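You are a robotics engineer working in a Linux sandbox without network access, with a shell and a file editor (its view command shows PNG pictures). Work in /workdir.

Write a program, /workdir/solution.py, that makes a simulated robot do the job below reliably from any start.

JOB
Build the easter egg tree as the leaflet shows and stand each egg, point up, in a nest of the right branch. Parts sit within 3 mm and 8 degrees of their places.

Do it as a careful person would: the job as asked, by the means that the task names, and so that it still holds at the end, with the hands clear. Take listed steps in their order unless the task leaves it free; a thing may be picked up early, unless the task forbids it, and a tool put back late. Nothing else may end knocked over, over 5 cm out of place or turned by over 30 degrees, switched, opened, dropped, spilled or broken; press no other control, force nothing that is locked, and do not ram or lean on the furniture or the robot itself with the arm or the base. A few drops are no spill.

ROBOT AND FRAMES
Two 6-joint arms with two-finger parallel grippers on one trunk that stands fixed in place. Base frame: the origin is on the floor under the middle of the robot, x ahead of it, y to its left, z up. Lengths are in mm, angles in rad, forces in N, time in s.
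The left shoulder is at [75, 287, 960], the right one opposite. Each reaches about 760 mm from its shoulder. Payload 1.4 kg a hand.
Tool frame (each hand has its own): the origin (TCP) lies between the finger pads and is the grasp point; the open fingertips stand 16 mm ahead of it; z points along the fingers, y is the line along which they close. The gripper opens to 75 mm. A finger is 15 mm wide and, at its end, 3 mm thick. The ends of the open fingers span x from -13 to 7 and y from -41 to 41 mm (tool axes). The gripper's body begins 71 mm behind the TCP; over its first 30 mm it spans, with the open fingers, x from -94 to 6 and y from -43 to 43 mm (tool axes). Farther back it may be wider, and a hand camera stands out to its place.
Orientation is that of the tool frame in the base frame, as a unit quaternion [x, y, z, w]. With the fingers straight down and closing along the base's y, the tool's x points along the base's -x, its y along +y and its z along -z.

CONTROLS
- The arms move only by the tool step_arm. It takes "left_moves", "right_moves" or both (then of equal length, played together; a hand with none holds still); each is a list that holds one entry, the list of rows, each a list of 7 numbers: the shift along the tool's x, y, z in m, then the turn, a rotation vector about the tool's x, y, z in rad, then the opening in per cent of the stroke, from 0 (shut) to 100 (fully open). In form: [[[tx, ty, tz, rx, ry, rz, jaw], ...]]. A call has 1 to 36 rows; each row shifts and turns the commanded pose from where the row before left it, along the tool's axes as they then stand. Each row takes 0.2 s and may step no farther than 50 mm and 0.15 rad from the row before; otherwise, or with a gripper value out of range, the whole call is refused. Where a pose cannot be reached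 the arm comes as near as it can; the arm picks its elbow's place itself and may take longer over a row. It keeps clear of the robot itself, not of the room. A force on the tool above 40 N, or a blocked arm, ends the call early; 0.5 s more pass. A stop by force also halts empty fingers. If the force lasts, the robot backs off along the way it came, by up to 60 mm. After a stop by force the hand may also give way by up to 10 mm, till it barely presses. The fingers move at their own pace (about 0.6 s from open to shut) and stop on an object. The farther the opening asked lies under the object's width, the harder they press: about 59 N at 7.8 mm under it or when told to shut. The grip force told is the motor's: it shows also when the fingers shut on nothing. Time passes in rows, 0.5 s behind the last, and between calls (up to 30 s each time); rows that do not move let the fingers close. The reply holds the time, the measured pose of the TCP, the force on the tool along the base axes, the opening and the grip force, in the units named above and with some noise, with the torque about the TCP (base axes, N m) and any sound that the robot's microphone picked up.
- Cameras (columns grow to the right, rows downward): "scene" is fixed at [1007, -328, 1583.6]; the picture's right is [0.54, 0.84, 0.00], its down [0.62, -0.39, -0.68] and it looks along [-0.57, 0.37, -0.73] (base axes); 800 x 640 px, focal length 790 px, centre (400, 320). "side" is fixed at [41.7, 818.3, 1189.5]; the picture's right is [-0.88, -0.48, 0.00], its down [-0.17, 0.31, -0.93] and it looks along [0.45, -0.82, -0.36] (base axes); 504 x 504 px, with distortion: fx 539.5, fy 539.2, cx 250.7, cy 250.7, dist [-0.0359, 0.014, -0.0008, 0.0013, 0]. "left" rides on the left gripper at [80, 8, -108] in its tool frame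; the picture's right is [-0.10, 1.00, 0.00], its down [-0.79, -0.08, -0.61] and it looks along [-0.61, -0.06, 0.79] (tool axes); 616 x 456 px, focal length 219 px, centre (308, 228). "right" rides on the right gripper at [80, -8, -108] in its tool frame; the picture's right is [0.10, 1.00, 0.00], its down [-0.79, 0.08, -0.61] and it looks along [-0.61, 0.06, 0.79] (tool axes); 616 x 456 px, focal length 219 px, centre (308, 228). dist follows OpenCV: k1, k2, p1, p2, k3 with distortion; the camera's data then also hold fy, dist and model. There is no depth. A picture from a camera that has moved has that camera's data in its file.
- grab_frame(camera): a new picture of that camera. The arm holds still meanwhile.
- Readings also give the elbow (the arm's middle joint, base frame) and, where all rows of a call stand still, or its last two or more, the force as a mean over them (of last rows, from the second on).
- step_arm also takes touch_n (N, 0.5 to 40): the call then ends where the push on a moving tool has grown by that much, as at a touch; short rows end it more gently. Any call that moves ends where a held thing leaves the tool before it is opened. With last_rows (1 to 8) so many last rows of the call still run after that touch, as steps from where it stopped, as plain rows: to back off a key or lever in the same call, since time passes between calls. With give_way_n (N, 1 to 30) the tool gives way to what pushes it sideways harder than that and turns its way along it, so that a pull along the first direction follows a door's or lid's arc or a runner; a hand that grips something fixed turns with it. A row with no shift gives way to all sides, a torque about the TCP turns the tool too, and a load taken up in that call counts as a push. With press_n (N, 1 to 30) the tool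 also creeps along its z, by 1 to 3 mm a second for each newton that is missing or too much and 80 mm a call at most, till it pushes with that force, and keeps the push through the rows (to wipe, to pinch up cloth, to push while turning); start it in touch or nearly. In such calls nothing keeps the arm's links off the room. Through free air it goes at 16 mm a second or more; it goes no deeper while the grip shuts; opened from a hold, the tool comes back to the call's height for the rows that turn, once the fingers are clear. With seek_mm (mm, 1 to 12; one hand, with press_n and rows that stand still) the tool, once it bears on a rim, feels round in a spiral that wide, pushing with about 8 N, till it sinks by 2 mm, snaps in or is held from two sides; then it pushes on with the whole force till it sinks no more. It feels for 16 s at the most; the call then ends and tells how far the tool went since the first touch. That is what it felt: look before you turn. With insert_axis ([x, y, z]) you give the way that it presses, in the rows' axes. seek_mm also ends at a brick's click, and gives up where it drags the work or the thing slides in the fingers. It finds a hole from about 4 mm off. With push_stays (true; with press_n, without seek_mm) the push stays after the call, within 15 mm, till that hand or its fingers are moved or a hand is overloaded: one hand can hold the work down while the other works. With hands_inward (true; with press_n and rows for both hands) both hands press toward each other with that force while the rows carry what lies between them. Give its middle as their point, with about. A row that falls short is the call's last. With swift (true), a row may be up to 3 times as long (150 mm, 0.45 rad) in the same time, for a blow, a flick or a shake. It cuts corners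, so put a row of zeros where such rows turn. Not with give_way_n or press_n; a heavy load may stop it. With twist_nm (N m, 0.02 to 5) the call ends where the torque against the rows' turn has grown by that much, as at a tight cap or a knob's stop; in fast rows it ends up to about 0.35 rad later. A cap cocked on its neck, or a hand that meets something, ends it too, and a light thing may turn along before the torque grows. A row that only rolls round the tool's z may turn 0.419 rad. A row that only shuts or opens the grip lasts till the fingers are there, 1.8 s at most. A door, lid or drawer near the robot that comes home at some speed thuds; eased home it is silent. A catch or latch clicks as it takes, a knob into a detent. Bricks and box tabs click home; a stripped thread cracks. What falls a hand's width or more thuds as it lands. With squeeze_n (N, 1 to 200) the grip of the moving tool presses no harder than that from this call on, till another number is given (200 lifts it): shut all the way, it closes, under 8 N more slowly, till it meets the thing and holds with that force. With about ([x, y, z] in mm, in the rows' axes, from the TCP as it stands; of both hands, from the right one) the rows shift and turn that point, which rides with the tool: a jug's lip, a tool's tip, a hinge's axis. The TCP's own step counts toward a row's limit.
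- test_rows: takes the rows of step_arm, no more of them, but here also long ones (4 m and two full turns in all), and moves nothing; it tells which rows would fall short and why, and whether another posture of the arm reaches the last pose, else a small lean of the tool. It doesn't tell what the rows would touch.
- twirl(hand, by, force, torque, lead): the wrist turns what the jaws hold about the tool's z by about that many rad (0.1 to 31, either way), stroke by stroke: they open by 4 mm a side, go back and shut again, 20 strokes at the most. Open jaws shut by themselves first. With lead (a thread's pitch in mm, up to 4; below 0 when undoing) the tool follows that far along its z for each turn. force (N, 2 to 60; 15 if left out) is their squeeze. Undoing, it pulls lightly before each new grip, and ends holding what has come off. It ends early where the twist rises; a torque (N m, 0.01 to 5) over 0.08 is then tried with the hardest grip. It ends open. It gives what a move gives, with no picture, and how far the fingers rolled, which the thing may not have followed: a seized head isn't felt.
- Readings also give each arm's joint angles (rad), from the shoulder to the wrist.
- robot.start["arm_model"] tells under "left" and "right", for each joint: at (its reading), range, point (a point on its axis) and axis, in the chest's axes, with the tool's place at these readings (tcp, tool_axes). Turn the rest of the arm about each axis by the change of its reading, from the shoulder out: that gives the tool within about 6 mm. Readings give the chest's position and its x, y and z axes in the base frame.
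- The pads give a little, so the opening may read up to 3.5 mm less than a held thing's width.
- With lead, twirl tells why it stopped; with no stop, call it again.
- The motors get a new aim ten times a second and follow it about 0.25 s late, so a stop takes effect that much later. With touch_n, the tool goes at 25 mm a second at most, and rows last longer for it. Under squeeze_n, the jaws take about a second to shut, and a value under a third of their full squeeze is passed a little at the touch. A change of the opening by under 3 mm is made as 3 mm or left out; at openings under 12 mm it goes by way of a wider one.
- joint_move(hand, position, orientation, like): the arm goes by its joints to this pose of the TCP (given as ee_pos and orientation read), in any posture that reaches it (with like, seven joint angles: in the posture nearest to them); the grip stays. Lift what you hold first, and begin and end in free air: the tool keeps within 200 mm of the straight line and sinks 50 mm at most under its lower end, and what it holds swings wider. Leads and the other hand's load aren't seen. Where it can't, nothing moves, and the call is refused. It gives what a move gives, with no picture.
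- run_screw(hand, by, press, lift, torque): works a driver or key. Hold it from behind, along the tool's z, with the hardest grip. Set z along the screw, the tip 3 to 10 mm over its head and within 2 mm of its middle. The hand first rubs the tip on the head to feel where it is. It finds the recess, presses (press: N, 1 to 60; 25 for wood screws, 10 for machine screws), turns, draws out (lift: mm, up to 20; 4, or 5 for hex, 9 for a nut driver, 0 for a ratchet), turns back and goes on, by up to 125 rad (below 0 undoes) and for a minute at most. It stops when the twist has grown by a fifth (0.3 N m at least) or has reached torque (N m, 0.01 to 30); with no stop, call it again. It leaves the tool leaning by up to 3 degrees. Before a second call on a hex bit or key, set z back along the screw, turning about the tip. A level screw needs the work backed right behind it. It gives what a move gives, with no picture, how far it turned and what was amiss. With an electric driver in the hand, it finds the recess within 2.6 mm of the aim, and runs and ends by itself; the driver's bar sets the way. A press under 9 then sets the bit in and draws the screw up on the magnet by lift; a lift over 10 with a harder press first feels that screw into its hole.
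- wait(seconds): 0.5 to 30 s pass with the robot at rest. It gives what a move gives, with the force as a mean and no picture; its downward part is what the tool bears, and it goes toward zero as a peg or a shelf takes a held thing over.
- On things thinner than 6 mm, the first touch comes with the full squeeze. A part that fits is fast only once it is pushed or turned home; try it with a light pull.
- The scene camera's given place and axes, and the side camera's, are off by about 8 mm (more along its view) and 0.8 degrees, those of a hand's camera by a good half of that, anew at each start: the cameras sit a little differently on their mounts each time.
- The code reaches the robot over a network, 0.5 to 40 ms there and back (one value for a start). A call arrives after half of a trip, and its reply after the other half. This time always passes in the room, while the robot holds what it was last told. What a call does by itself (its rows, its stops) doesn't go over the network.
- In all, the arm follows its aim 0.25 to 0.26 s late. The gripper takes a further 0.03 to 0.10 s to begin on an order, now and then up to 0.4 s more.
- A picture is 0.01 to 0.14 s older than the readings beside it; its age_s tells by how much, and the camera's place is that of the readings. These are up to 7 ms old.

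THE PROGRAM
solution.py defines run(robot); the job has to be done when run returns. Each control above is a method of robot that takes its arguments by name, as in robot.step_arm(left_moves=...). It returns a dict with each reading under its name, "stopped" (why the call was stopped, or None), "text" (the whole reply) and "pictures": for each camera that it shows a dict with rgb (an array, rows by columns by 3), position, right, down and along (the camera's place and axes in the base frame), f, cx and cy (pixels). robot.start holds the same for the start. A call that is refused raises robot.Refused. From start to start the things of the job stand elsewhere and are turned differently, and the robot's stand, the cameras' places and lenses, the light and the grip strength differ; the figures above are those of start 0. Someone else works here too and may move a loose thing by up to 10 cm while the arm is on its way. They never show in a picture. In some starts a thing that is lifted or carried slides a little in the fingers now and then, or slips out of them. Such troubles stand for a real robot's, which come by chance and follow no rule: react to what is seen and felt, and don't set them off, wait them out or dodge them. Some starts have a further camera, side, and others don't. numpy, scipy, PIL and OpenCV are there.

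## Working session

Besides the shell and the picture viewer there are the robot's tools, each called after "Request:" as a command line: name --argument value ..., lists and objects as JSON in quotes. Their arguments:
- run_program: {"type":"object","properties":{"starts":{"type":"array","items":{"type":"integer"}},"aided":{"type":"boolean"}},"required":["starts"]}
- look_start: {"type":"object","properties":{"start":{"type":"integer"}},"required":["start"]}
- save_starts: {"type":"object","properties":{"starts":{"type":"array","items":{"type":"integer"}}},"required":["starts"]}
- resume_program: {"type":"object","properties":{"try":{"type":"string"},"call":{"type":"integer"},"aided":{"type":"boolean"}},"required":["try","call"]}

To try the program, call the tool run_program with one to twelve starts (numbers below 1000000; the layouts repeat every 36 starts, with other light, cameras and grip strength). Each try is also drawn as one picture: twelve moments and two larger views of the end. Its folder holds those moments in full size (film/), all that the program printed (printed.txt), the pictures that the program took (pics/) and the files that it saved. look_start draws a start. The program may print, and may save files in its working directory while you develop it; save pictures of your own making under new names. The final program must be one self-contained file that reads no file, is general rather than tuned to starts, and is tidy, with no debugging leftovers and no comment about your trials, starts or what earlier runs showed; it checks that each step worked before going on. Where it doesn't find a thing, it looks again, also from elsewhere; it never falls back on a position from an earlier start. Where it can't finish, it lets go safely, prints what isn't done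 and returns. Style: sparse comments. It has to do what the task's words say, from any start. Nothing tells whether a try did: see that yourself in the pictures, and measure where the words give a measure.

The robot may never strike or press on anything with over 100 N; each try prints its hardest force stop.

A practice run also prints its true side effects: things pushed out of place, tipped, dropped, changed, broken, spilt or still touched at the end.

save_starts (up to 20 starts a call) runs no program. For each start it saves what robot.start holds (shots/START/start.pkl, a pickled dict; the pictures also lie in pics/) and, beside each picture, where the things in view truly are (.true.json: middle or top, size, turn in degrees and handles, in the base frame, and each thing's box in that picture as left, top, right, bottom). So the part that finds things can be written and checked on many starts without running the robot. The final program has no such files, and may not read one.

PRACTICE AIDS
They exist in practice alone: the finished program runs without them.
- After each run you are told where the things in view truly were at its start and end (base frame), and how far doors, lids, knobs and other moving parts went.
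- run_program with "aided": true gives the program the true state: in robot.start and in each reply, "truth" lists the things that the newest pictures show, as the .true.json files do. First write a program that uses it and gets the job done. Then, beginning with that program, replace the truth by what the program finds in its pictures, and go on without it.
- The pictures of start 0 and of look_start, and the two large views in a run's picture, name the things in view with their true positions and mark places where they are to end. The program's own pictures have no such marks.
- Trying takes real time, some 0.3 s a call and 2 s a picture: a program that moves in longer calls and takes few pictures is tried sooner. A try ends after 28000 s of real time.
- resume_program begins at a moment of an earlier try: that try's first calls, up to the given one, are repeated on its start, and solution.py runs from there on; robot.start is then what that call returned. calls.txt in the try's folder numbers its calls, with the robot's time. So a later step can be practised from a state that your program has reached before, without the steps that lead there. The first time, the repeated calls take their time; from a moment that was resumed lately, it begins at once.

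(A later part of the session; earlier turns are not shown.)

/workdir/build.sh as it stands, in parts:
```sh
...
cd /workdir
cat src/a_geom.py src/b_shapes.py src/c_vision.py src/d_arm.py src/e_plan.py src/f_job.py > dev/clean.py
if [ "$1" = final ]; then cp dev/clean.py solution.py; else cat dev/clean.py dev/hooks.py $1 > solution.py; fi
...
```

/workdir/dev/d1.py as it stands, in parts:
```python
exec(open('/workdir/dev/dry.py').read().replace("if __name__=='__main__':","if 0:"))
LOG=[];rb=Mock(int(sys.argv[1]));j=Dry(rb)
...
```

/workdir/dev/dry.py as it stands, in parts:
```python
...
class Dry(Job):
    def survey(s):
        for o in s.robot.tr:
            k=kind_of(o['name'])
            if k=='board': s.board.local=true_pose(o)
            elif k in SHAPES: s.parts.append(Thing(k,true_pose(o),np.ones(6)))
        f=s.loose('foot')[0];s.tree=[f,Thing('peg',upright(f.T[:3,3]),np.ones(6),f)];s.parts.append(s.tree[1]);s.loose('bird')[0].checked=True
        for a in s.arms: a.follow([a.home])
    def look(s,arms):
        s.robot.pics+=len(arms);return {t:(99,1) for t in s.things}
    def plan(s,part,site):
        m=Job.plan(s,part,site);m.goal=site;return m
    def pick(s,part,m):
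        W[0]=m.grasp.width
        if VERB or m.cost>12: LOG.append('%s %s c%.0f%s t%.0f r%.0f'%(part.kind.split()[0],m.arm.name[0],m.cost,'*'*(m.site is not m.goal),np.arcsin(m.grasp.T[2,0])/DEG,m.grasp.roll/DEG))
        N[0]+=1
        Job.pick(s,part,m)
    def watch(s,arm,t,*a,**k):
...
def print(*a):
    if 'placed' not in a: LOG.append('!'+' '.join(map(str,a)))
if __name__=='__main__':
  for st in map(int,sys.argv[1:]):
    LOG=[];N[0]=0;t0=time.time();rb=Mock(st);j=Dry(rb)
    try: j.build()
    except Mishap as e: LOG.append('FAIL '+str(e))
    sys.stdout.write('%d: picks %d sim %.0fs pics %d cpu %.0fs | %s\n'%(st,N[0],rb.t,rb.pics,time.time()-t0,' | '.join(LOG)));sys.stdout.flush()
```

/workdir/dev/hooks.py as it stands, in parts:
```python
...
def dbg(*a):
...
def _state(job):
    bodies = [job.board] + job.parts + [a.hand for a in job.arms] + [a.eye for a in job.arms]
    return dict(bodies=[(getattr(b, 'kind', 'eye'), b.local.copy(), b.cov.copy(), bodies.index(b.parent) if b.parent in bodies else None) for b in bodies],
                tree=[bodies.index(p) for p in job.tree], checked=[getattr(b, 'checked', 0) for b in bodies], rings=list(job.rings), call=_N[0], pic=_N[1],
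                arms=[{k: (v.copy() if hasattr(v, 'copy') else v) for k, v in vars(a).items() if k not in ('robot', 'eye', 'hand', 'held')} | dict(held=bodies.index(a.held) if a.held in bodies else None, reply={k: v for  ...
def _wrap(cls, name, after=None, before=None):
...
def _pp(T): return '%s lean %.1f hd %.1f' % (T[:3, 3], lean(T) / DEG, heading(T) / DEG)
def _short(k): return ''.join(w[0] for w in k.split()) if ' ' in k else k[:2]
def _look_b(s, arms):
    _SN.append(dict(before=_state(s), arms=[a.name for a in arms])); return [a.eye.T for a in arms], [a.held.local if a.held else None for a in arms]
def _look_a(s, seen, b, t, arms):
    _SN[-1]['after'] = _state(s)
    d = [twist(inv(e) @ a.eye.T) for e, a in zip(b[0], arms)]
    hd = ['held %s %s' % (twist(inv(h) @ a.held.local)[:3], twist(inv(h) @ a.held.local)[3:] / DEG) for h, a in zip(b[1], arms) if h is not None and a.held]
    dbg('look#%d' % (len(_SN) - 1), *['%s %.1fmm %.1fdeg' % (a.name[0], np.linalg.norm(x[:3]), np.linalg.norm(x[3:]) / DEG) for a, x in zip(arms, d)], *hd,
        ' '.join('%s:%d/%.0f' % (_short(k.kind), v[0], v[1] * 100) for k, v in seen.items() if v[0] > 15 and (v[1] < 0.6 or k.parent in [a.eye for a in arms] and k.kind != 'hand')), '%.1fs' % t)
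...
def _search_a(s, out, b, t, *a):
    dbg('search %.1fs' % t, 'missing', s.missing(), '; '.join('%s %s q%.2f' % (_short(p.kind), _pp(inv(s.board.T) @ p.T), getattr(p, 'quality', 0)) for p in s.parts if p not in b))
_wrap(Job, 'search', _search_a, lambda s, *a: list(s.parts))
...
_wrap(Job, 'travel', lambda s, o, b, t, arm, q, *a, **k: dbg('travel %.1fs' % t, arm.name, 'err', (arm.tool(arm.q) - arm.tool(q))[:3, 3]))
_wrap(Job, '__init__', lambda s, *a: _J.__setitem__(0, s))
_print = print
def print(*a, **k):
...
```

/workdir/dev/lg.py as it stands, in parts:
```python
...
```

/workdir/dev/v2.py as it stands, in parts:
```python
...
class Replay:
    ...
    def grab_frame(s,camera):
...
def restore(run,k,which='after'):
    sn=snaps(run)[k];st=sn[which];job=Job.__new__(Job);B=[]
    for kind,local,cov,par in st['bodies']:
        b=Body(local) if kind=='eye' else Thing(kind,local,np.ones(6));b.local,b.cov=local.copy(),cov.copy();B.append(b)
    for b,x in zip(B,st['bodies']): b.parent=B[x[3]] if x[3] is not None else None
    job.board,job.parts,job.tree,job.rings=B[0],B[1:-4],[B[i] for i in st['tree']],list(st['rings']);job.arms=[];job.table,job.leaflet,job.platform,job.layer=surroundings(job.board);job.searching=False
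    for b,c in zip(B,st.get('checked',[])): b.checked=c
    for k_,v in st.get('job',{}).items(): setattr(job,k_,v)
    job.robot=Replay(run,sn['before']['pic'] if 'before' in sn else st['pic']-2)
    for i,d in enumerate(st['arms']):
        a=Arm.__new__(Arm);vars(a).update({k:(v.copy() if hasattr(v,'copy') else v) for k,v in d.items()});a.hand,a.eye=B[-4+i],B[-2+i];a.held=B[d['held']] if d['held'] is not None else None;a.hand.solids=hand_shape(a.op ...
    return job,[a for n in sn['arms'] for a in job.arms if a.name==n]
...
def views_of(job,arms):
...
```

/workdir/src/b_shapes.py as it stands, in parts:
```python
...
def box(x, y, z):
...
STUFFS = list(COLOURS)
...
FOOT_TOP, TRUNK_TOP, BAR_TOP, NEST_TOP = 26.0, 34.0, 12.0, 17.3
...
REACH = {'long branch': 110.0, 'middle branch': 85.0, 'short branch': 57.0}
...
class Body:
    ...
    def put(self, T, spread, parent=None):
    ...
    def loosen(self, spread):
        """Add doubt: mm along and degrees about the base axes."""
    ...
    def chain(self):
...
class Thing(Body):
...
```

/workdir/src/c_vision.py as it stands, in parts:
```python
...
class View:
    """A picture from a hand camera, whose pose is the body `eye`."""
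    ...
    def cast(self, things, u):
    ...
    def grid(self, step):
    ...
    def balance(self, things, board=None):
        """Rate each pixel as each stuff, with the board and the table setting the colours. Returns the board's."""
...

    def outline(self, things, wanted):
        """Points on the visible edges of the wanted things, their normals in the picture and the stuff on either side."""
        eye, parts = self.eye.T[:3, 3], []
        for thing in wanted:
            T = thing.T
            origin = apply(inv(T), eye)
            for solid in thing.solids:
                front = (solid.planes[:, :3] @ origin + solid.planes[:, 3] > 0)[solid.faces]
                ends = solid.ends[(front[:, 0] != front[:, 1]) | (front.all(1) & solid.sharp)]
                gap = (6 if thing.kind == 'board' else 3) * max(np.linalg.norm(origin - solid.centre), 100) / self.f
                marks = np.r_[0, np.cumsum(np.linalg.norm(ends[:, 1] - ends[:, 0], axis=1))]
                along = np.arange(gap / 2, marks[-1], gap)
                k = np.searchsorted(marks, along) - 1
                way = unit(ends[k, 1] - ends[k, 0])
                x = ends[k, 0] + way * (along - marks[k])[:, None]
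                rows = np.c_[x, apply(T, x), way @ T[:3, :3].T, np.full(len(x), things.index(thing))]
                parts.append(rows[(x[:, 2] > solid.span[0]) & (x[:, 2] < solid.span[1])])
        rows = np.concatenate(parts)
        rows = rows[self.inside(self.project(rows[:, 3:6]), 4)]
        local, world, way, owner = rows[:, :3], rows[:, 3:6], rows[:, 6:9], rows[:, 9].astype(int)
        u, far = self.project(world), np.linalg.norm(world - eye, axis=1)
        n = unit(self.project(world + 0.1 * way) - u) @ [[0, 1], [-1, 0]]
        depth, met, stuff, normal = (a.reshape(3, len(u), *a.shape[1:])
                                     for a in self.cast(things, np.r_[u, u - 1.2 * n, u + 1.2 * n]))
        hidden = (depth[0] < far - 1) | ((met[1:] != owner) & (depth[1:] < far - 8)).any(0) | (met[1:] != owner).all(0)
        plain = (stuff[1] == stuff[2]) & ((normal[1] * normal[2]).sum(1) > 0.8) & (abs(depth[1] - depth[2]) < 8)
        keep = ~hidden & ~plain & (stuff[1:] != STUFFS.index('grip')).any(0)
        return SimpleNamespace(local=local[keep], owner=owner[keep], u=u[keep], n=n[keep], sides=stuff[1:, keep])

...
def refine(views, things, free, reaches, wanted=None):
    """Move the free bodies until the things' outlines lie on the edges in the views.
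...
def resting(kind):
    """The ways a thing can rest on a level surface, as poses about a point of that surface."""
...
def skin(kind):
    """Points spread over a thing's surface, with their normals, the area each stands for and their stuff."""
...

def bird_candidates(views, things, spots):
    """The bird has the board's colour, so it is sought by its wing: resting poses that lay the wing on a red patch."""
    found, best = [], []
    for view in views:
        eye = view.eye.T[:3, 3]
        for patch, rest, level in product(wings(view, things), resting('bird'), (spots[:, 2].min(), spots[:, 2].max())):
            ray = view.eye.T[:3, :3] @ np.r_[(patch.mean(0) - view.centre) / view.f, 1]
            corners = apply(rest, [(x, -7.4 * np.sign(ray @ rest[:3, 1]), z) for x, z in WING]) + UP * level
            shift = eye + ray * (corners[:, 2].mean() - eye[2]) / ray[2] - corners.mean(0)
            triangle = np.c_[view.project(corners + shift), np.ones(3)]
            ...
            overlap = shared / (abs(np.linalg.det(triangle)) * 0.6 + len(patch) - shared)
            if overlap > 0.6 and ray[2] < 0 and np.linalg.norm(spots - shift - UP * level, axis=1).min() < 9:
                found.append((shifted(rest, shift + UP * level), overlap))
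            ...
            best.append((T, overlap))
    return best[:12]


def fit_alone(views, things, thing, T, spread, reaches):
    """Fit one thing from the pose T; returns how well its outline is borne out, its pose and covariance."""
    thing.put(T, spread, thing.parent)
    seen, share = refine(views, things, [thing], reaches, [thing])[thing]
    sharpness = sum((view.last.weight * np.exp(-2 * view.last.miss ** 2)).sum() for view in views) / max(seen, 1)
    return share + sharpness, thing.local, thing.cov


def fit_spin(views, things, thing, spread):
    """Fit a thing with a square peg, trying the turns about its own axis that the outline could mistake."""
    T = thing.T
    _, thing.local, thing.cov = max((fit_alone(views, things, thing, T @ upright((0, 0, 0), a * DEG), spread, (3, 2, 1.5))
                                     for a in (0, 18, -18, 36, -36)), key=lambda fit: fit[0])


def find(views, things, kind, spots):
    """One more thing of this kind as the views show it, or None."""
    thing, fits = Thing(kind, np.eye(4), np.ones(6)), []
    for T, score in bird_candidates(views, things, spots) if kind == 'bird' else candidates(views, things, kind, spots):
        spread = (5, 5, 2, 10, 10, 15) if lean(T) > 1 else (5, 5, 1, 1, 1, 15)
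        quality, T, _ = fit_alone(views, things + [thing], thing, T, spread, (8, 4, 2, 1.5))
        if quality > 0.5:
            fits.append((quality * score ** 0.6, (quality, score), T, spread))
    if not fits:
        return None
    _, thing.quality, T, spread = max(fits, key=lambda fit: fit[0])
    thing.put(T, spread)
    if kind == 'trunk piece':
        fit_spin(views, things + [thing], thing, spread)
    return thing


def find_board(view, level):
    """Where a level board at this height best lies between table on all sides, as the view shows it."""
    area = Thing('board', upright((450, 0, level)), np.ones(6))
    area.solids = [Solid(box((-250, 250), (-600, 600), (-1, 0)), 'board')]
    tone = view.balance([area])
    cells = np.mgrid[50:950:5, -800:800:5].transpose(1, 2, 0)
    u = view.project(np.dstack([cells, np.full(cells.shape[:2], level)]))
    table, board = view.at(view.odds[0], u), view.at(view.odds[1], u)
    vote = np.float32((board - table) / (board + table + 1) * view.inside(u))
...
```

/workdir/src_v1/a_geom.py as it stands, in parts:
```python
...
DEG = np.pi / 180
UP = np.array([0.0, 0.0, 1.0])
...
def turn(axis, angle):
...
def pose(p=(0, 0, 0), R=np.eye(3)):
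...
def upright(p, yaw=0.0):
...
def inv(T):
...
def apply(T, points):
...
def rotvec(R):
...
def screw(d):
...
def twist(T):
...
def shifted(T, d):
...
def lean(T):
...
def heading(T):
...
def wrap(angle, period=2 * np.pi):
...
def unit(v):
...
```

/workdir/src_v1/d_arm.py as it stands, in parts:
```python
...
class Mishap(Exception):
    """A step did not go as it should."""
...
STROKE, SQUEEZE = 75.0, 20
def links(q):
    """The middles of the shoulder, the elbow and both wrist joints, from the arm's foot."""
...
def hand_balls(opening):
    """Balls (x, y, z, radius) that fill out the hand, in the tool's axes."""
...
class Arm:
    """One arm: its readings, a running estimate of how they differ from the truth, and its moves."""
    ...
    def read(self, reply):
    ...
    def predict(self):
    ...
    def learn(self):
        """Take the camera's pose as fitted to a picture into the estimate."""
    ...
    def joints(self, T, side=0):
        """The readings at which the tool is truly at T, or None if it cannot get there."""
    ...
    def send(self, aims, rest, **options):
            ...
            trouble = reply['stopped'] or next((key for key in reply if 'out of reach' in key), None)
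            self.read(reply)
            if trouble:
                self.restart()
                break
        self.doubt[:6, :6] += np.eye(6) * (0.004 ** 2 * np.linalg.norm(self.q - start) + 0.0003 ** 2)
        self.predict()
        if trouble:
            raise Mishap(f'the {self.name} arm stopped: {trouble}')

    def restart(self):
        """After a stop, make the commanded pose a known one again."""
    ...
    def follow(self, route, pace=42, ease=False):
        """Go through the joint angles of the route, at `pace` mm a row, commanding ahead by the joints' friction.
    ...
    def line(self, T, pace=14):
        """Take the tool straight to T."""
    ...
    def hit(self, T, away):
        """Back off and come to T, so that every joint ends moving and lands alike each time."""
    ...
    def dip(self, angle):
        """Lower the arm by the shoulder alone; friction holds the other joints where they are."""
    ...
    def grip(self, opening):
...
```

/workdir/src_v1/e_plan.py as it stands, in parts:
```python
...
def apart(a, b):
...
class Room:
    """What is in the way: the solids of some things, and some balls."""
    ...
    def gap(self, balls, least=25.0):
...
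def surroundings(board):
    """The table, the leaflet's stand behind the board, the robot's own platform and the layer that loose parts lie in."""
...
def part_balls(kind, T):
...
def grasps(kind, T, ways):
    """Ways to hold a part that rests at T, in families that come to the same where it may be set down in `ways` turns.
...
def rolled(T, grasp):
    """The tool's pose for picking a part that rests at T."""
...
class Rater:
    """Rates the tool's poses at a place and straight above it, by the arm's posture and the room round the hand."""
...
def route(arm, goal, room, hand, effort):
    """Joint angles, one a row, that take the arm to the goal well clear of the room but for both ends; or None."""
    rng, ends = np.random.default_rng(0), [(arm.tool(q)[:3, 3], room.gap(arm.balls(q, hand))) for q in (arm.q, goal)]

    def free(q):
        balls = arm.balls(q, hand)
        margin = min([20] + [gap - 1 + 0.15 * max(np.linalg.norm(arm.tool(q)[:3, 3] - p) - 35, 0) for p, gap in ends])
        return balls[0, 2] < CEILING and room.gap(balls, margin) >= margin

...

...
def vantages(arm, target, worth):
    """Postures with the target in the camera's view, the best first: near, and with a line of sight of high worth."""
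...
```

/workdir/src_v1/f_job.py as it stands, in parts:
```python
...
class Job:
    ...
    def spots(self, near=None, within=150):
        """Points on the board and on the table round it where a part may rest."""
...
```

```bash
cd /workdir && python3 - <<'E'
s=open('src/c_vision.py').read()
s=s.replace("if overlap > 0.6 and","if overlap > 0.65 and")
i=s.index('def fit_alone('); j=s.index('def find_board(')
new='''def fit_alone(views, things, thing, T, spread, reaches):
    """Fit one thing from the pose T, and tell how well the views bear out its outline."""
    thing.put(T, spread, thing.parent)
    seen, share = refine(views, things, [thing], reaches, [thing])[thing]
    sharp = sum((view.last.weight * np.exp(-2 * view.last.miss ** 2)).sum() for view in views)
    return SimpleNamespace(quality=(share * seen + sharp) / (seen + 10), share=share, T=thing.T, cov=thing.cov)


def keep_best(thing, fits):
    best = max(fits, key=lambda fit: fit.quality)
    thing.put(best.T, np.zeros(6), thing.parent)
    thing.cov = best.cov
    return best


def fit_spin(views, things, thing, spread):
    """Fit a thing with a square peg, trying the turns about its own axis that the outline could mistake."""
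    T = thing.T
    keep_best(thing, [fit_alone(views, things, thing, T @ upright((0, 0, 0), a * DEG), spread, (3, 2, 1.5)) for a in (0, 18, -18, 36, -36)])


def fit_widely(views, things, thing, axes, spread):
    """Fit a thing from many poses that are strewn round its present one by `spread` (mm, degrees) in the given axes."""
    rng, fits = np.random.default_rng(0), [fit_alone(views, things, thing, thing.T, (1, 1, 1, 1, 1, 1), (3, 1.5))]
    for scale in np.linspace(1.2, 0.4, 24):
        best = keep_best(thing, fits)
        if best.share > 0.8:
            break
        frame = pose(apply(best.T, skin(thing.kind)[0].mean(0)), axes)
        T = frame @ screw(rng.normal(size=6) * spread * np.repeat([scale, scale * DEG], 3)) @ inv(frame) @ best.T
        fits.append(fit_alone(views, things, thing, T, (4, 4, 4, 6, 6, 6), (10, 5, 2.5, 1.5)))
    return keep_best(thing, fits).share


def find(views, things, kind, spots):
    """One more thing of this kind as the views show it, or None."""
    thing, fits = Thing(kind, np.eye(4), np.ones(6)), []
    for T, score in (bird_candidates if kind == 'bird' else candidates)(views, things, kind, spots):
        spread = (5, 5, 2, 10, 10, 15) if lean(T) > 1 else (5, 5, 1, 1, 1, 15)
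        fit = fit_alone(views, things + [thing], thing, T, spread, (8, 4, 2, 1.5))
        if fit.quality > 0.45:
            fits.append((fit.quality * score ** 0.6, fit.T, spread))
    if not fits:
        return None
    _, T, spread = max(fits, key=lambda fit: fit[0])
    thing.put(T, spread)
    if kind == 'trunk piece':
        fit_spin(views, things + [thing], thing, spread)
    return thing


'''
s=s[:i]+new+s[j:]
s=s.replace("def bird_candidates(views, things, spots):","def bird_candidates(views, things, kind, spots):").replace("resting('bird'), (spots","resting(kind), (spots")
s=s.replace('''    def outline(self, things, wanted):''','''    def likeness(self, things):
        """For each thing: how many sampled pixels should show it, and how many of them have its colour."""
        _, owner, stuff, _ = self.cast(things, self.grid(4).reshape(-1, 2))
        odds = self.odds[:, ::4, ::4].reshape(len(STUFFS), -1)
        alike = odds[stuff, np.arange(len(stuff))] > odds[:-1].max(0) / 5
        return np.array([np.bincount(owner[mask] + 1, minlength=len(things) + 1)[1:] for mask in (owner >= 0, alike)]).T

    def outline(self, things, wanted):''')
open('src/c_vision.py','w').write(s)
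E
cat > dev/t25.py <<'E'
exec(open('/workdir/dev/v2.py').read())
def sh(k): return ''.join(w[0] for w in k.split()) if ' ' in k else k[:2]
def prep(k,which='after'):
    job,arms=restore('008_start0',k,which);vs=views_of(job,arms)
    for v,a in zip(vs,arms): v.balance(job.things,a.tone)
    return job,arms,vs
for k in (36,37,38,39,40,41,43):
    job,arms,vs=prep(k)
    if k==36:
        lb=find(vs,job.things,'long branch',job.spots());job.parts.append(lb)
    lb=[p for p in job.parts if p.kind=='long branch'][0];t=time.time();T=lb.T
    s=fit_widely(vs,job.things,lb,T[:3,:3],(14,3,5,5,4,4))
    print(k,'share %.2f'%s,lb.T[:3,3],rotvec(upright((0,0,0),-heading(lb.T))[:3,:3]@lb.T[:3,:3])/DEG,heading(lb.T)/DEG,'moved',apply(inv(T),lb.T[:3,3]),'%.1fs'%(time.time()-t))
for k in (23,26,30,31,34,52,58,74,79,83,90,95):
    job,arms,vs=prep(k);t=time.time()
    L=sum(v.likeness(job.things) for v in vs)
    print(k,' '.join('%s:%d/%.0f'%(sh(th.kind),n,100*a/n) for th,(n,a) in zip(job.things,L) if n>8 and a/n<.8),'%.2fs'%(time.time()-t))
E
OMP_NUM_THREADS=1 python3 dev/t25.py
```

```text
36 share 0.82 [531.41 279.03 752.39] [ 1.39 -0.92  0.  ] 60.301862393839 moved [ 1.66 -0.3   0.64] 0.0s
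37 share 0.82 [508.26 227.72 769.08] [-1.17  2.09  0.  ] 61.608215334741075 moved [-53.62  -2.68  17.53] 0.5s
38 share 0.80 [499.31 211.15 770.01] [ 0.33  1.65 -0.  ] 61.59574187992398 moved [-66.01  -0.16  16.29] 0.6s
39 share 0.81 [515.03 239.92 766.37] [0.62 1.9  0.  ] 61.58561894807097 moved [-33.09  -0.03  12.98] 0.2s
40 share 0.82 [503.5  220.01 767.36] [0.76 1.31 0.  ] 62.20926929685581 moved [-55.59  -0.07  13.31] 0.7s
41 share 0.66 [452.37  78.21 872.28] [ 0.48 -0.32  0.  ] -91.60268470246963 moved [-23.1   -0.41  10.92] 1.7s
43 share 0.87 [451.92  92.25 848.93] [ 18.05 -10.09  -0.  ] -88.92824512362812 moved [-34.99   0.57   6.86] 1.4s
23 fo:79/75 lb:19/42 mb:28/61 sb:15/60 re:60/77 ye:42/79 0.02s
26 re:12/67 0.04s
30  0.04s
31  0.02s
34 ha:3064/79 0.02s
52 lb:256/6 0.02s
58 be:25/36 lb:1120/13 0.05s
74 fo:116/74 bi:38/24 lb:70/10 0.02s
79 lb:902/14 0.05s
83 lb:1001/17 0.04s
90 lb:863/5 0.05s
95 fo:62/74 mb:24/75 bi:29/24 lb:12/17 ha:3155/79 0.02s
```

```bash
cd /workdir && cat > src/f_job.py <<'E'


# ---------------------------------------------------------------- the job

BOARD_LEVEL, NEST_FLOOR = 752.0, 4.0
STACK = ['trunk piece', 'long branch', 'trunk piece', 'middle branch', 'trunk piece', 'short branch', 'bird']
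EGGS = {'red egg': 'long branch', 'blue egg': 'middle branch', 'yellow egg': 'short branch'}
PARTS = ['foot', *REACH, *EGGS, *EGGS, 'trunk piece', 'trunk piece', 'trunk piece', 'bird']
SYMMETRY = {'trunk piece': 4, 'bird': 1, **dict.fromkeys(REACH, 2)}
PEGS = {'peg': (FOOT_TOP, 42.0), 'trunk piece': (TRUNK_TOP, 62.0)}
HOVER, SLACK = 30, 10


def opening_for(grasp):
    return min(grasp.width + 18, STROKE)


def middle(part):
    return apply(part.T, skin(part.kind)[0].mean(0))


class Site:
    """Where a part is to sit: a pose on a base, which the part enters from `depth` above, in any of `ways` turns."""

    def __init__(self, base, local, depth, ways, supports):
        self.base, self.local, self.depth, self.ways, self.supports = base, local, depth, ways, supports
        self.lift = depth + (9 if base.kind in REACH else 22)

    def at(self, way=0, up=0):
        return self.base.T @ self.local @ upright(UP * up, way * 2 * np.pi / self.ways)

    def near(self, part):
        return np.linalg.norm(middle(part) - apply(self.at(), skin(part.kind)[0].mean(0))) < 22

    def holds(self, part, lenience=1.0):
        off = inv(self.at()) @ part.T
        turned = max(lean(off), abs(wrap(heading(off), 2 * np.pi / self.ways)))
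        return np.linalg.norm(apply(off, UP * 15) - UP * 15) < 2.6 * lenience and turned < 5.5 * DEG * lenience


class Job:
    def __init__(self, robot):
        self.robot, self.arms = robot, [Arm(robot, 'left'), Arm(robot, 'right')]
        self.board = Thing('board', upright((450, 0, BOARD_LEVEL)), np.ones(6))
        self.table, self.leaflet, self.platform, self.layer = surroundings(self.board)
        self.parts, self.tree, self.sites, self.rings, self.leads, self.views = [], [], {}, [], [], []

    @property
    def things(self):
        return [self.board, self.platform] + self.parts + [arm.hand for arm in self.arms]

    def other(self, arm):
        return self.arms[arm is self.arms[0]]

    def holder(self):
        return next((arm for arm in self.arms if arm.held), None)

    def loose(self, kind):
        return [part for part in self.parts if part.kind == kind and part not in self.tree]

    def missing(self):
        return list((Counter(PARTS) - Counter(part.kind for part in self.parts)).elements())

    def forget(self, part):
        """Give up a part's place as known; it is the first where the part will be sought."""
        self.parts.remove(part)
        self.tree = [other for other in self.tree if other is not part]
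        self.leads.append(part)
        part.put(shifted(part.T, UP * (BOARD_LEVEL + 20 - middle(part)[2])), np.ones(6))
        for arm in self.arms:
            arm.held = None if arm.held is part else arm.held

    # Looking

    def snap(self, arms):
        self.views = [View(self.robot.grab_frame(camera=arm.name)['pictures'][arm.name], arm.eye) for arm in arms]
        return self.views

    def look(self, arms):
        """Fit the cameras, the hands and the parts to new pictures. Returns the share of each outline that is borne out."""
        still = [self.board] + [part for part in self.parts if not any(part is arm.held for arm in self.arms)]
        for arm, view in zip(arms, self.snap(arms)):
            arm.tone = view.balance(self.things, arm.tone)
            for reaches in ((12, 6), (30, 20, 12, 6)):
                refine([view], self.things, [arm.eye], reaches, still)
                if np.mean((view.last.weight > 0.05) & (abs(view.last.miss) < 1.5)) > 0.45:
                    break
                arm.predict()
            arm.eye.cov, arm.eye.rest = arm.spread, arm.expected
        for part in self.parts:
            part.loosen((0.2, 0.2, 0.03, 0.03, 0.03, 0.3 * (part.kind not in EGGS)))
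        wanted = self.parts + [arm.hand for arm in arms]
        seen = refine(self.views, self.things, [arm.eye for arm in arms] + wanted, (7, 4, 2.5, 1.5), [self.board] + wanted)
        for arm in arms:
            arm.learn()
        for thing, (pixels, alike) in zip(self.things, sum(view.likeness(self.things) for view in self.views)):
            movable = thing in still[1:] and (thing not in self.tree or thing.kind in EGGS or thing.kind == 'bird')
            if movable and pixels > 40 and alike < 0.25 * pixels and seen[thing][1] < 0.5:
                self.forget(thing)
        return {thing: share for thing, (_, share) in seen.items()}

    def spots(self):
        """Points on the board and on the table round it where a part may rest."""
        cells = np.mgrid[-220:191:4, -540:541:4].reshape(2, -1).T
        return apply(self.board.T, np.c_[cells, np.where((abs(cells) < (150, 370)).all(1), 0, -12)])

    def search(self, arms):
        """Seek the missing parts in the newest pictures."""
        for kind in self.missing():
            part = find(self.views, self.things, kind, self.spots())
            if not part:
                continue
            self.parts.append(part)
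            if kind == 'foot':
                self.tree = [part, Thing('peg', upright(part.T[:3, 3], heading(self.board.T)), (1, 1, 0.3, 0.1, 0.1, 5), part)]
                self.parts.append(self.tree[1])
            share = refine(self.views, self.things, [arm.eye for arm in arms] + self.parts, (5, 3, 1.5))[part][1]
            if share < 0.7 and any(lead.kind == kind for lead in self.leads):
                fit_widely(self.views, self.things, part, part.T[:3, :3], (8, 4, 5, 6, 5, 4))
        self.leads = [lead for lead in self.leads if lead.kind in self.missing()]

    def survey(self):
        for arm in self.arms:
            arm.follow([arm.home])
        told = np.array([arm.eye.T[:3, 3] for arm in self.arms])
        for arm, view in zip(self.arms, self.snap(self.arms)):
            T, arm.tone = find_board(view, BOARD_LEVEL)
            if arm is self.arms[0]:
                self.board.local = T
            arm.eye.local = self.board.T @ inv(T) @ arm.eye.T
            arm.eye.loosen((15, 15, 0, 0, 0, 2))
            view.balance(self.things, arm.tone)
            refine([view], self.things, [arm.eye], (30, 20, 12, 6, 3, 2), [self.board])
            arm.tone = view.balance(self.things, arm.tone)
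            refine([view], self.things, [arm.hand], (16, 10, 5, 2), [arm.hand])
        # Lay the scene where both cameras are nearest to their readings.
        seen = np.array([arm.eye.T[:3, 3] for arm in self.arms])
        yaw = np.angle(complex(*(told[0] - told[1])[:2]) / complex(*(seen[0] - seen[1])[:2]))
        shift = upright(told.mean(0) * (1, 1, 0), yaw) @ pose(-seen.mean(0) * (1, 1, 0))
        for body in [self.board] + [arm.eye for arm in self.arms]:
            body.local = shift @ body.local
        self.search(self.arms)
        for arm in self.arms:
            arm.learn()

    def examine(self, target, worth):
        """Look at a place from near by, with the arm on its side if it can, and seek the missing parts there."""
        for arm in sorted(self.arms, key=lambda arm: np.linalg.norm(arm.foot[:3, 3] - target)):
            if self.watch(arm, target, worth):
                self.look([arm])
                return self.search([arm])

    def seek(self):
        """Look where the missing parts were last, then at one place after another and from two sides, until all are found."""
        for lead in list(self.leads):
            if lead in self.leads:
                along, side = lead.T[:3, 0], lead.T[:3, 1]
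                self.examine(middle(lead), lambda ray: abs(ray @ side) if lead.kind == 'bird' else -ray[2] * (1.2 - abs(ray @ along)))
        for (x, y), axis in product([(0, -280), (0, 280), (0, 0), (-120, -120), (-120, 120), (0, -420), (0, 420)], (1, 0)):
            if self.missing():
                self.examine(apply(self.board.T, (x, y, 20)), lambda ray: abs(ray[axis]) + 0.2)

    # Moving

    def load(self, arm):
        hand = hand_balls(max(arm.opening, arm.jaw))
        return np.r_[hand, part_balls(arm.held.kind, inv(arm.hand.T) @ arm.held.T)] if arm.held else hand

    def obstacles(self, but):
        return [self.board, self.table, self.leaflet, self.platform] + [part for part in self.parts if part is not but]

    def room(self, arm, more=np.zeros((0, 4))):
        """What is in the arm's way: while a part is missing, that is the whole layer that it may lie in."""
        other = self.other(arm)
        balls = np.r_[other.balls(other.q, self.load(other)), more] + (0, 0, 0, 12)
        return Room(self.obstacles(arm.held) + [self.layer] * bool(self.missing()), balls)

    def travel(self, arm, goal):
        """Go to a posture by a free way, with the other arm parked if it bars it."""
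        if goal is None:
            raise Mishap(f'the {arm.name} arm cannot reach')
        other, hand = self.other(arm), self.load(arm)
        barred = apart(self.room(arm).balls, arm.balls(goal, hand)).min() < 15
        way = None if barred else route(arm, goal, self.room(arm), hand, 200)
        if way is None and abs(other.q - other.park).max() > 0.1:
            aside = route(other, other.park, self.room(other), self.load(other), 1500)
            if aside:
                other.follow(aside)
        way = way or route(arm, goal, self.room(arm), hand, 1500)
        if way is None:
            raise Mishap(f'no free way for the {arm.name} arm')
        arm.follow(way)

    def watch(self, arm, target, worth=None, keep_off=np.zeros((0, 4))):
        """Bring the arm's camera to a place with a clear view of the target."""
        room, hand, other, tries = self.room(arm, keep_off), self.load(arm), self.other(arm), 0
        points = target + np.array(box((-12, 12), (-12, 12), (-10, 14)))
        for q in vantages(arm, target, worth):
            if room.gap(arm.balls(q, hand)) < 22:
                continue
            fingers = Thing('hand', arm.tool(q), np.ones(6))
            fingers.solids, eye = arm.hand.solids, (fingers.T @ arm.mount)[:3, 3]
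            depth = cast(self.parts + [self.platform, other.hand, fingers], eye, unit(points - eye))[0]
            if (depth < np.linalg.norm(points - eye, axis=1) - 45).sum() > 1:
                continue
            way, tries = route(arm, q, self.room(arm), hand, 150), tries + 1
            if way:
                arm.follow(way)
            if way or tries == 4:
                return bool(way)
        return False

    # Choosing holds

    def best_move(self, kind, start, site, picking, placing):
        """The easiest hold that takes a part from the pose `start` to the site, and its pose there."""
        best, goals = SimpleNamespace(cost=np.inf), [site.at(way) for way in range(site.ways)]
        for arm, family in product(self.arms, grasps(kind, start, site.ways)):
            tools = [goal @ family[0].T for goal in goals]
            costs = [placing(arm, tool, family[0].width + SLACK, site.lift) for tool in tools]
            for grasp in family if min(costs) < best.cost else ():
                cost = min(costs) + picking(arm, rolled(start, grasp), opening_for(grasp), HOVER) + (grasp.roll / 0.15) ** 2
                if cost < best.cost:
                    best = SimpleNamespace(cost=cost, arm=arm, grasp=grasp, site=site, end=tools[np.argmin(costs)] @ inv(grasp.T))
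        return best

    def nests(self, branches, eggs):
        """The nests of these branches that hold none of these eggs."""
        sites = [Site(branch, pose((side * REACH[branch.kind], 0, NEST_FLOOR)), NEST_TOP - NEST_FLOOR, 72, [branch])
                 for branch in self.tree if branch.kind in branches for side in (-1, 1)]
        return [site for site in sites if not any(site.near(egg) for egg in eggs if egg.kind in EGGS)]

    def stands(self, part, lying, near):
        """Free places to put a part down and take a new hold, the nearest first."""
        rest, yaws = np.eye(4), (0, 90) if part.kind in REACH else (0, 90, 180, 270) if part.kind == 'bird' else (0,)
        if lying:
            rest, yaws = upright((0, 0, 0), -np.arctan2(part.T[1, 2], part.T[0, 2])) @ pose(R=part.T[:3, :3]), range(0, 360, 45)
            points = apply(rest, skin(part.kind)[0])
            rest = shifted(rest, -np.r_[points.mean(0)[:2], points[:, 2].min()])
        in_ring = part.kind in EGGS and not lying
        places = self.rings if in_ring else [(x, y, 0) for x in (-100, -30, 40, 105) for y in range(-330, 331, 55)]
        room, found = Room([thing for thing in self.parts if thing is not part]), []
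        for p, yaw in product(sorted(places, key=lambda p: np.linalg.norm(apply(self.board.T, p) - near)), yaws):
            local = upright(p, yaw * DEG) @ rest
            on_board = part_balls(part.kind, local)[:, :3]
            ringed = not in_ring and self.rings and cdist(self.rings, on_board).min() < 35
            if (abs(on_board[:, :2]) < (140, 360)).all() and not ringed and room.gap(part_balls(part.kind, self.board.T @ local)) > 14:
                ways = 1 if lying or part.kind == 'bird' else 2 if part.kind in REACH else 24
                found.append(Site(self.board, local, 8 * in_ring, ways, []))
        return found

    def rater(self, part, supports):
        return Rater(self.obstacles(part), [self.board, self.table, *supports])

    def plan(self, part, site):
        """The next move of a part toward its site: straight there, or to where a better hold can be taken."""
        @cache
        def rater(*supports):
            return self.rater(part, supports)

        def move(start, supports, goal):
            return self.best_move(part.kind, start, goal, rater(*supports), rater(*goal.supports))

        under, halfway = part.chain()[1:], (part.T[:3, 3] + site.base.T[:3, 3]) / 2
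        best, stands = move(part.T, under, site), self.stands(part, False, halfway)
        nests = [nest for nest in self.nests(REACH, self.parts) if not np.allclose(nest.at(), site.at())] * (part.kind in EGGS)
        for stand in nests + stands[:12]:
            if best.cost < 7:
                return best
            first = move(part.T, under, stand)
            if first.cost + 3 < best.cost and not stand.near(part):
                first.cost += 3 + move(first.end, stand.supports, site).cost
                best = min(best, first, key=lambda option: option.cost)
        for stand in self.stands(part, True, halfway)[:48] if lean(part.T) > 0.8 else ():
            if best.cost < 18:
                break
            first = move(part.T, under, stand)
            if first.cost + 10 < best.cost:
                first.cost += 10 + min((move(first.end, [], goal).cost for goal in stands[:12:3]), default=np.inf)
                best = min(best, first, key=lambda option: option.cost)
        return best

    # Handling

    def confirm(self, arm, part, least):
        """Look at a part that is about to be taken: someone may have moved it."""
        if self.look([arm])[part] < least and part in self.parts:
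            self.forget(part)
        if part not in self.parts:
            raise Mishap(f'the {part.kind} is not where it was')

    def pick(self, part, move, least):
        arm, grasp, start = move.arm, move.grasp, part.T
        planned, lying, arm.jaw = rolled(start, grasp), lean(start) > 0.8, opening_for(grasp)
        self.travel(arm, arm.joints(shifted(planned, UP * HOVER)))
        part.loosen((3, 3, 0, 0, 0, 0 if part.kind in EGGS and not lying else 5))
        self.confirm(arm, part, least)
        if part.kind == 'trunk piece':
            fit_spin(self.views, self.things, part, (1, 1, 0.3, 10, 10, 10) if lying else (1, 1, 0.1, 0.3, 0.3, 10))
        options = [other for family in grasps(part.kind, part.T, move.site.ways) for other in family if other.roll == grasp.roll]
        grasp = min(options, key=lambda other: np.linalg.norm(rolled(part.T, other)[:3, :3] - planned[:3, :3]))
        if not np.isfinite(self.easiest_way(arm, part, move.site, grasp.T, grasp.width)[0]):
            raise Mishap(f'the {part.kind} is turned otherwise than it seemed')
        arm.line(rolled(part.T, grasp))
        for _ in range(4):
            self.confirm(arm, part, least - 0.15)
            off = rolled(part.T, grasp)[:3, 3] - arm.hand.T[:3, 3]
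            if abs(off @ arm.hand.T[:3, 1]) < 2 and abs(off[2]) < 1.8 and np.linalg.norm(off) < 3:
                break
            arm.hit(rolled(part.T, grasp), UP * 8)
        arm.grip(0)
        if not grasp.width - 3.5 < arm.opening < grasp.width + 2:
            arm.grip(opening_for(grasp))
            self.forget(part)
            raise Mishap(f'no hold on the {part.kind}')
        if part.kind in EGGS and not lying and not part.parent:
            place = apply(inv(self.board.T), start[:3, 3]) * (1, 1, 0)
            self.rings = [ring for ring in self.rings if np.linalg.norm(ring - place) > 20] + [place]
        # The pads square the part up and bring it to the middle between them.
        tool, point = arm.hand.T, apply(part.T, grasp.point)
        squared = part.T @ pose(grasp.point, turn(0, grasp.roll)) @ pose(-grasp.point)
        part.put(shifted(squared, -tool[:3, 1] * apply(inv(tool), point)[1]), (1, 1, 2 if grasp.roll else 0.4, 2, 2, 3))
        arm.held = part
        self.look([arm])
        part.put(part.T, (0.3, 0.3, 0.3, 1, 1, 1), arm.eye)
        arm.line(shifted(arm.hand.T, UP * HOVER))

    def tool_for(self, arm, T):
        return T @ inv(arm.held.T) @ arm.hand.T

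    def track(self, arms, slide):
        """Look, allowing for the held part having slid by about `slide` mm, and try wider if it does not fit."""
        arm, part = arms[0], arms[0].held
        part.loosen(np.array([1, 1, 1.5, 1.7, 1.7, 1.7]) * slide)
        if self.look(arms)[part] < (0.45 if part.kind == 'bird' else 0.65):
            fit_widely(self.views, self.things, part, arm.hand.T[:3, :3], (5, 0.5, 6, 2, 12, 2))

    def entry_miss(self, arm, tip):
        """How far beside the tip the shoulder alone would bring the held part's socket; its height; the shoulder's way."""
        mouth = arm.held.T[:3, 3]
        arc = np.cross(arm.before[:3, :3] @ turn(2, arm.q[0])[:, 1], mouth - apply(arm.foot, links(arm.q)[0]))
        height = mouth[2] - tip[2, 3]
        return abs((mouth - arc * height / arc[2] - tip[:3, 3]) @ tip[:3, :2]).max(), height, arc / arc[2], -arc[2]

    def enter(self, arms, site, way):
        """Line the held part's socket up with the peg and lower it over the tip, trying round about if it stands on it."""
        arm = arms[0]
        for offset in [(0, 0), (0, 0), (0.8, 0.8), (-0.8, -0.8), (0.8, -0.8), (-0.8, 0.8)]:
            def tip():
                return site.at(way, site.depth) @ pose((*offset, 0))

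            for attempt in range(14):
                arm.hit(self.tool_for(arm, shifted(tip(), 3.5 * self.entry_miss(arm, tip())[2])), UP * 9)
                if self.entry_miss(arm, tip())[0] < 0.7 + 0.04 * attempt or attempt % 5 == 4:
                    self.track(arms, 0.1)
                    if self.entry_miss(arm, tip())[0] < 0.55 + 0.04 * attempt:
                        break
            miss, height, _, lever = self.entry_miss(arm, tip())
            if miss < 2.5:
                arm.dip((height + 5) / lever)
                for _ in range(2):
                    if self.entry_miss(arm, tip())[1] > -3:
                        arm.line(self.tool_for(arm, shifted(tip(), -7 * UP)), 5)
                if self.entry_miss(arm, tip())[1] < -3:
                    self.track(arms, 1)
                    if self.entry_miss(arm, tip())[1] < -2:
                        return
            arm.line(self.tool_for(arm, shifted(tip(), 10 * UP)))
            self.track(arms, 1)
        raise Mishap(f'the {arm.held.kind} does not go on to the peg')

    def easiest_way(self, arm, part, site, hold, width):
        rate = self.rater(part, site.supports)
        return min((rate(arm, site.at(way) @ hold, round(width + SLACK), site.lift, -2), way) for way in range(site.ways))

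    def way_into(self, arm, site):
        cost, way = self.easiest_way(arm, arm.held, site, inv(arm.held.T) @ arm.hand.T, arm.opening)
        return way if np.isfinite(cost) else None

    def put(self, arm, site):
        """Seat the held part in the site, let go and see how it sits."""
        part, other, arms = arm.held, self.other(arm), [arm]
        for _ in range(3):
            way = self.way_into(arm, site)
            if way is None:
                raise Mishap(f'the {part.kind} is held awkwardly')
            tool = self.tool_for(arm, site.at(way))
            self.travel(arm, arm.joints(shifted(tool, UP * site.lift)))
            if site.base is not self.board and len(arms) == 1:
                target = site.at(way, site.depth)[:3, 3]
                across = unit((target - arm.eye.T[:3, 3]) * (1, 1, 0))
                if self.watch(other, target, lambda ray: np.linalg.norm(np.cross(ray, across)), arm.balls(arm.joints(tool), self.load(arm))):
                    arms.append(other)
            self.track(arms, 1.5)
            slid = twist(inv(tool) @ self.tool_for(arm, site.at(way)))
            if np.linalg.norm(slid[:3]) < 5 and np.linalg.norm(slid[3:]) < 6 * DEG:
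                break
        if site.base.kind in PEGS:
            arm.line(self.tool_for(arm, site.at(way, site.depth + 10)))
            self.track(arms, 0.3)
            self.enter(arms, site, way)
        elif site.depth:
            arm.line(self.tool_for(arm, site.at(way, site.depth)))
            self.track(arms, 0.3)
            for _ in range(4):
                arm.hit(self.tool_for(arm, site.at(way, 5)), UP * 8)
                if np.linalg.norm((part.T - site.at(way))[:2, 3]) < 1.2:
                    break
        for extra in (0.5, -0.5, -2):
            arm.line(self.tool_for(arm, site.at(way, extra)), 8)
            self.track(arms, 0.7)
            if (part.T - site.at(way))[2, 3] < 2:
                break
        arm.grip(arm.opening + SLACK)
        goal, held = site.at(way), part.T
        part.put(pose(np.r_[held[:2, 3], goal[2, 3]], (held if part.kind in EGGS else goal)[:3, :3]), (1, 1, 1.5, 3, 3, 3),
                 None if site.base is self.board else site.base)
        arm.held = None
        arm.line(shifted(arm.hand.T, UP * site.lift))
        for thing in self.tree[2:]:
            thing.loosen((0.3, 0.3, 0.3, 0.7, 0.7, 0.7))
        if self.look(arms)[part] < 0.55 and part in self.parts:
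            if fit_widely(self.views, self.things, part, np.eye(3), (4, 4, 8, 8, 8, 5)) < 0.4:
                self.forget(part)

    def set_down(self, arm):
        """Put the held part on the board: upright if the hold allows it, else as it comes."""
        here = arm.held.T[:3, 3]
        for stand in self.stands(arm.held, False, here)[:24] + self.stands(arm.held, True, here):
            if self.way_into(arm, stand) is not None:
                return self.put(arm, stand)
        raise Mishap(f'there is no place to put the {arm.held.kind} down')

    def advance(self, kind, site, attempt):
        """Make one move toward having a part of this kind in the site."""
        if self.holder():
            self.track([self.holder()], 1.5)
            return self.set_down(self.holder())
        if kind == 'bird' and attempt == 0:
            for bird in self.loose(kind):
                self.forget(bird)
        if kind in self.missing() or self.leads:
            self.seek()
        parts = [part for part in self.loose(kind) if site.near(part)] or self.loose(kind)
        if not parts:
            raise Mishap(f'the {kind} is not to be found')
        move, part = min(((self.plan(part, site), part) for part in parts), key=lambda pair: pair[0].cost)
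        if not np.isfinite(move.cost):
            self.forget(part)
            raise Mishap(f'no hold takes the {kind} to its place')
        self.pick(part, move, (0.45 if kind == 'bird' else 0.6) - 0.04 * attempt)
        self.put(move.arm, move.site)

    def fill(self, kind, site):
        for attempt in range(12):
            try:
                self.advance(kind, site, attempt)
            except Mishap as trouble:
                print(trouble)
            arm = self.holder()
            if arm and arm.opening < 8:
                self.forget(arm.held)
            for part in self.loose(kind):
                if not self.holder() and site.holds(part, 1 + 0.1 * attempt):
                    self.tree.append(part)
                    self.sites[part] = site
                    return
        raise Mishap(f'the {kind} is not in its place')

    def next_step(self):
        """The kind of part that the leaflet asks for next and its site, or None when all are there."""
        stack = [part for part in self.tree[1:] if part.kind not in EGGS]
        if len(stack) <= len(STACK):
            kind, owner = STACK[len(stack) - 1], [part for part in stack if part.kind in PEGS][-1]
            seat = PEGS[owner.kind][0] + BAR_TOP * (stack[-1] is not owner)
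            square = heading(inv(owner.T) @ self.board.T)
            yaw = square - wrap(square, np.pi / 2) + np.clip(wrap(square, np.pi / 2), -2 * DEG, 2 * DEG)
            yaw += np.pi / 2 * (kind in ('long branch', 'short branch'))
            under = [part for part in self.tree if part.kind not in EGGS][-2:]
            return kind, Site(owner, upright(UP * seat, yaw), PEGS[owner.kind][1] - seat, SYMMETRY[kind], under)
        for kind, branch in EGGS.items():
            # The nest that is harder to reach goes first, while the other can still serve for a change of hold.
            supply = np.mean([egg.T[:3, 3] for egg in self.parts if egg.kind == kind] or [UP], 0) * (0, 1, 1)
            for site in sorted(self.nests([branch], self.tree), key=lambda site: -np.linalg.norm(site.at()[:3, 3] - supply)):
                return kind, site
        return None

    def inspect(self):
        """Look the tree over from both sides; an egg or the bird that does not sit right counts as loose again."""
        arms = [arm for arm in self.arms if self.watch(arm, self.tree[0].T[:3, 3] + UP * 130, lambda ray: abs(ray[1]))]
        tops = [part for part in self.tree if part.kind in EGGS or part.kind == 'bird']
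        for part in tops:
            part.loosen((1, 1, 1, 3, 3, 0))
        if arms:
            self.look(arms)
        self.tree = [part for part in self.tree if part not in tops or self.sites[part].holds(part, 1.4)]

    def build(self):
        self.survey()
        self.seek()
        if not self.tree:
            raise Mishap('the foot is not to be found')
        for _ in range(24):
            if not self.next_step():
                self.inspect()
            if not self.next_step():
                return
            self.fill(*self.next_step())
        raise Mishap('not all parts stay in their places')

    def withdraw(self):
        for arm in self.arms:
            try:
                if arm.held:
                    self.set_down(arm)
                self.travel(arm, arm.park)
            except Mishap as trouble:
                print(trouble)


def run(robot):
    job = Job(robot)
    try:
        job.build()
    except Mishap as trouble:
        print(f'Not done: {trouble}. Not on the tree:', ', '.join((Counter(PARTS) - Counter(part.kind for part in job.tree)).elements()))
    job.withdraw()
E
python3 - <<'E'
s=open('/workdir/src/c_vision.py').read()
s=s.replace("""    rng, fits = np.random.default_rng(0), [fit_alone(views, things, thing, thing.T, (1, 1, 1, 1, 1, 1), (3, 1.5))]
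""","""    rng, fits = np.random.default_rng(0), [fit_alone(views, things, thing, thing.T, (1, 1, 1, 1, 1, 1), (3, 1.5))]
    fits[0].quality += 0.15
""")
open('/workdir/src/c_vision.py','w').write(s)
s=open('/workdir/src/e_plan.py').read()
s=s.replace("""    rng, ends = np.random.default_rng(0), [(arm.tool(q)[:3, 3], room.gap(arm.balls(q, hand))) for q in (arm.q, goal)]
""","""    rng, ends = np.random.default_rng(0), [(balls, room.gap(balls)) for balls in (arm.balls(q, hand) for q in (arm.q, goal))]
    front = np.flatnonzero(hand[:, 3] < 2)
""").replace("""        margin = min([20] + [gap - 1 + 0.15 * max(np.linalg.norm(arm.tool(q)[:3, 3] - p) - 35, 0) for p, gap in ends])
""","""        margin = min([20] + [gap - 1 + 0.15 * max(np.linalg.norm((balls - end)[front], axis=1).max() - 35, 0) for end, gap in ends])
""")
open('/workdir/src/e_plan.py','w').write(s)
s=open('/workdir/src/d_arm.py').read()
s=s.replace("""            self.read(reply)
            if trouble:
                self.restart()
                break
""","""            self.read(reply)
            if trouble:
                self.restart()
                break
            if self.held and self.opening < 8:
                trouble = f'the {self.held.kind} is lost'
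                break
""")
open('/workdir/src/d_arm.py','w').write(s)
s=open('/workdir/dev/dry.py').read()
s=s.replace(";s.loose('bird')[0].checked=True","").replace("return {t:(99,1) for t in s.things}","return {t:1 for t in s.things}")
s=s.replace("def pick(s,part,m):","def search(s,arms):\n        s.parts+=s.leads;s.leads=[]\n    def forget(s,p):\n        T=p.T;Job.forget(s,p);p.local=T\n    def pick(s,part,m,least):").replace("Job.pick(s,part,m)","Job.pick(s,part,m,least)")
s=s.replace("    try: j.build()","    try: j.build();j.withdraw()").replace("LOG.append('!'+' '.join(map(str,a)))","LOG.append('!'+' '.join(map(str,a)))\n    if sum(l[0]=='!' for l in LOG)>2: raise KeyError('many')").replace("except Mishap as e:","except (Mishap,KeyError) as e:")
open('/workdir/dev/dry.py','w').write(s)
s=open('/workdir/dev/hooks.py').read()
s=s.replace("""    dbg('look#%d' % (len(_SN) - 1)""","""    seen = _SEEN[0]
    dbg('look#%d' % (len(_SN) - 1)""")
s=s.replace("def _look_b(","""_SEEN = [None]; _refine = refine
def refine(*a):
    _SEEN[0] = _refine(*a); return _SEEN[0]
_fw = fit_widely
def fit_widely(views, things, thing, *a):
    T = thing.T; s = _fw(views, things, thing, *a); d = twist(inv(T) @ thing.T)
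    dbg('  wide', thing.kind, 'share %.2f' % s, d[:3], d[3:] / DEG); return s
def _look_b(""")
s=s.replace("""'%s %s q%.2f' % (_short(p.kind), _pp(inv(s.board.T) @ p.T), getattr(p, 'quality', 0))""","""'%s %s' % (_short(p.kind), _pp(inv(s.board.T) @ p.T))""")
s=s.replace("_wrap(Job, '__init__'","""_wrap(Job, 'forget', None, lambda s, p: dbg('FORGET', p.kind, _pp(p.T)))
_wrap(Job, 'put', lambda s, o, b, t, arm, site: dbg('PUT', b.kind, 'on', site.base.kind, _pp(inv(site.at()) @ b.T), 'holds', site.holds(b), '| tree leans', np.array([lean(p.T) / DEG for p in s.tree[2:]])), lambda s, arm, site: arm.held)
_wrap(Job, '__init__'""")
s=s.replace("checked=[getattr(b, 'checked', 0) for b in bodies], ","sites={bodies.index(p): (bodies.index(x.base), x.local, x.depth, x.ways) for p, x in job.sites.items() if p in bodies and x.base in bodies}, ")
open('/workdir/dev/hooks.py','w').write(s)
E
sed -i 's/job.searching=False/job.leads=[];job.sites={B[i]:Site(B[x[0]],x[1],x[2],x[3],[]) for i,x in st.get("sites",{}).items()}/' dev/v2.py
./build.sh; export OMP_NUM_THREADS=1; (V=1 python3 dev/dry.py 0 4 1 3 > dev/a.txt 2>&1 &); V=1 timeout 560 python3 dev/dry.py 20 14 15 2; cat dev/a.txt
```

```text
1511 dev/clean.py
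20: picks 18 sim 521s pics 214 cpu 124s | trunk l c1 t-20 r0 | long l c7* t0 r11 | long l c1 t-30 r0 | trunk l c1 t-20 r0 | middle l c1 t-20 r0 | trunk r c7* t42 r0 | trunk l c1 t-20 r0 | short l c3 t-50 r0 | bird r c6* t-20 r0 | bird l c2 t-40 r0 | red r c6* t-30 r0 | red l c1 t10 r0 | red r c2 t-35 r0 | blue r c15* t-30 r0 | blue l c10 t-75 r0 | blue r c2 t-30 r0 | yellow l c5 t-55 r0 | yellow r c2 t-40 r0
14: picks 1 sim 29s pics 17 cpu 3s | trunk r c1 t-20 r0 | !no hold takes the long branch to its place | !no hold takes the long branch to its place | !no hold takes the long branch to its place | FAIL 'many'
15: picks 14 sim 464s pics 180 cpu 59s | trunk l c1 t0 r0 | long l c0 t-10 r0 | trunk l c1 t0 r0 | middle l c0 t-10 r0 | trunk l c2 t20 r0 | short l c0 t-10 r0 | bird l c20* t0 r0 | bird r c5 t-50 r0 | red l c1 t5 r0 | watch True 355 | red r c2 t0 r0 | blue l c1 t-10 r0 | blue l c2 t-25 r0 | yellow l c1 t-25 r0 | yellow r c1 t-25 r0
2: picks 6 sim 208s pics 93 cpu 27s | trunk r c1 t-20 r0 | long l c1 t-10 r0 | trunk r c1 t-20 r0 | middle l c1 t-10 r0 | trunk l c1 t-10 r0 | short l c3 t20 r0 | !no hold takes the bird to its place | !no hold takes the bird to its place | !no hold takes the bird to its place | FAIL 'many'
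0: picks 14 sim 445s pics 180 cpu 63s | trunk r c1 t-20 r0 | long l c1 t-10 r0 | trunk r c1 t-20 r0 | middle l c1 t-10 r0 | trunk l c1 t-10 r0 | short l c1 t-20 r0 | bird r c6* t-20 r0 | bird r c2 t-30 r0 | red l c4 t-35 r0 | red r c1 t0 r0 | watch True 351 | blue l c6 t-55 r0 | blue r c1 t-20 r0 | yellow l c3 t-50 r0 | yellow r c1 t-25 r0
```

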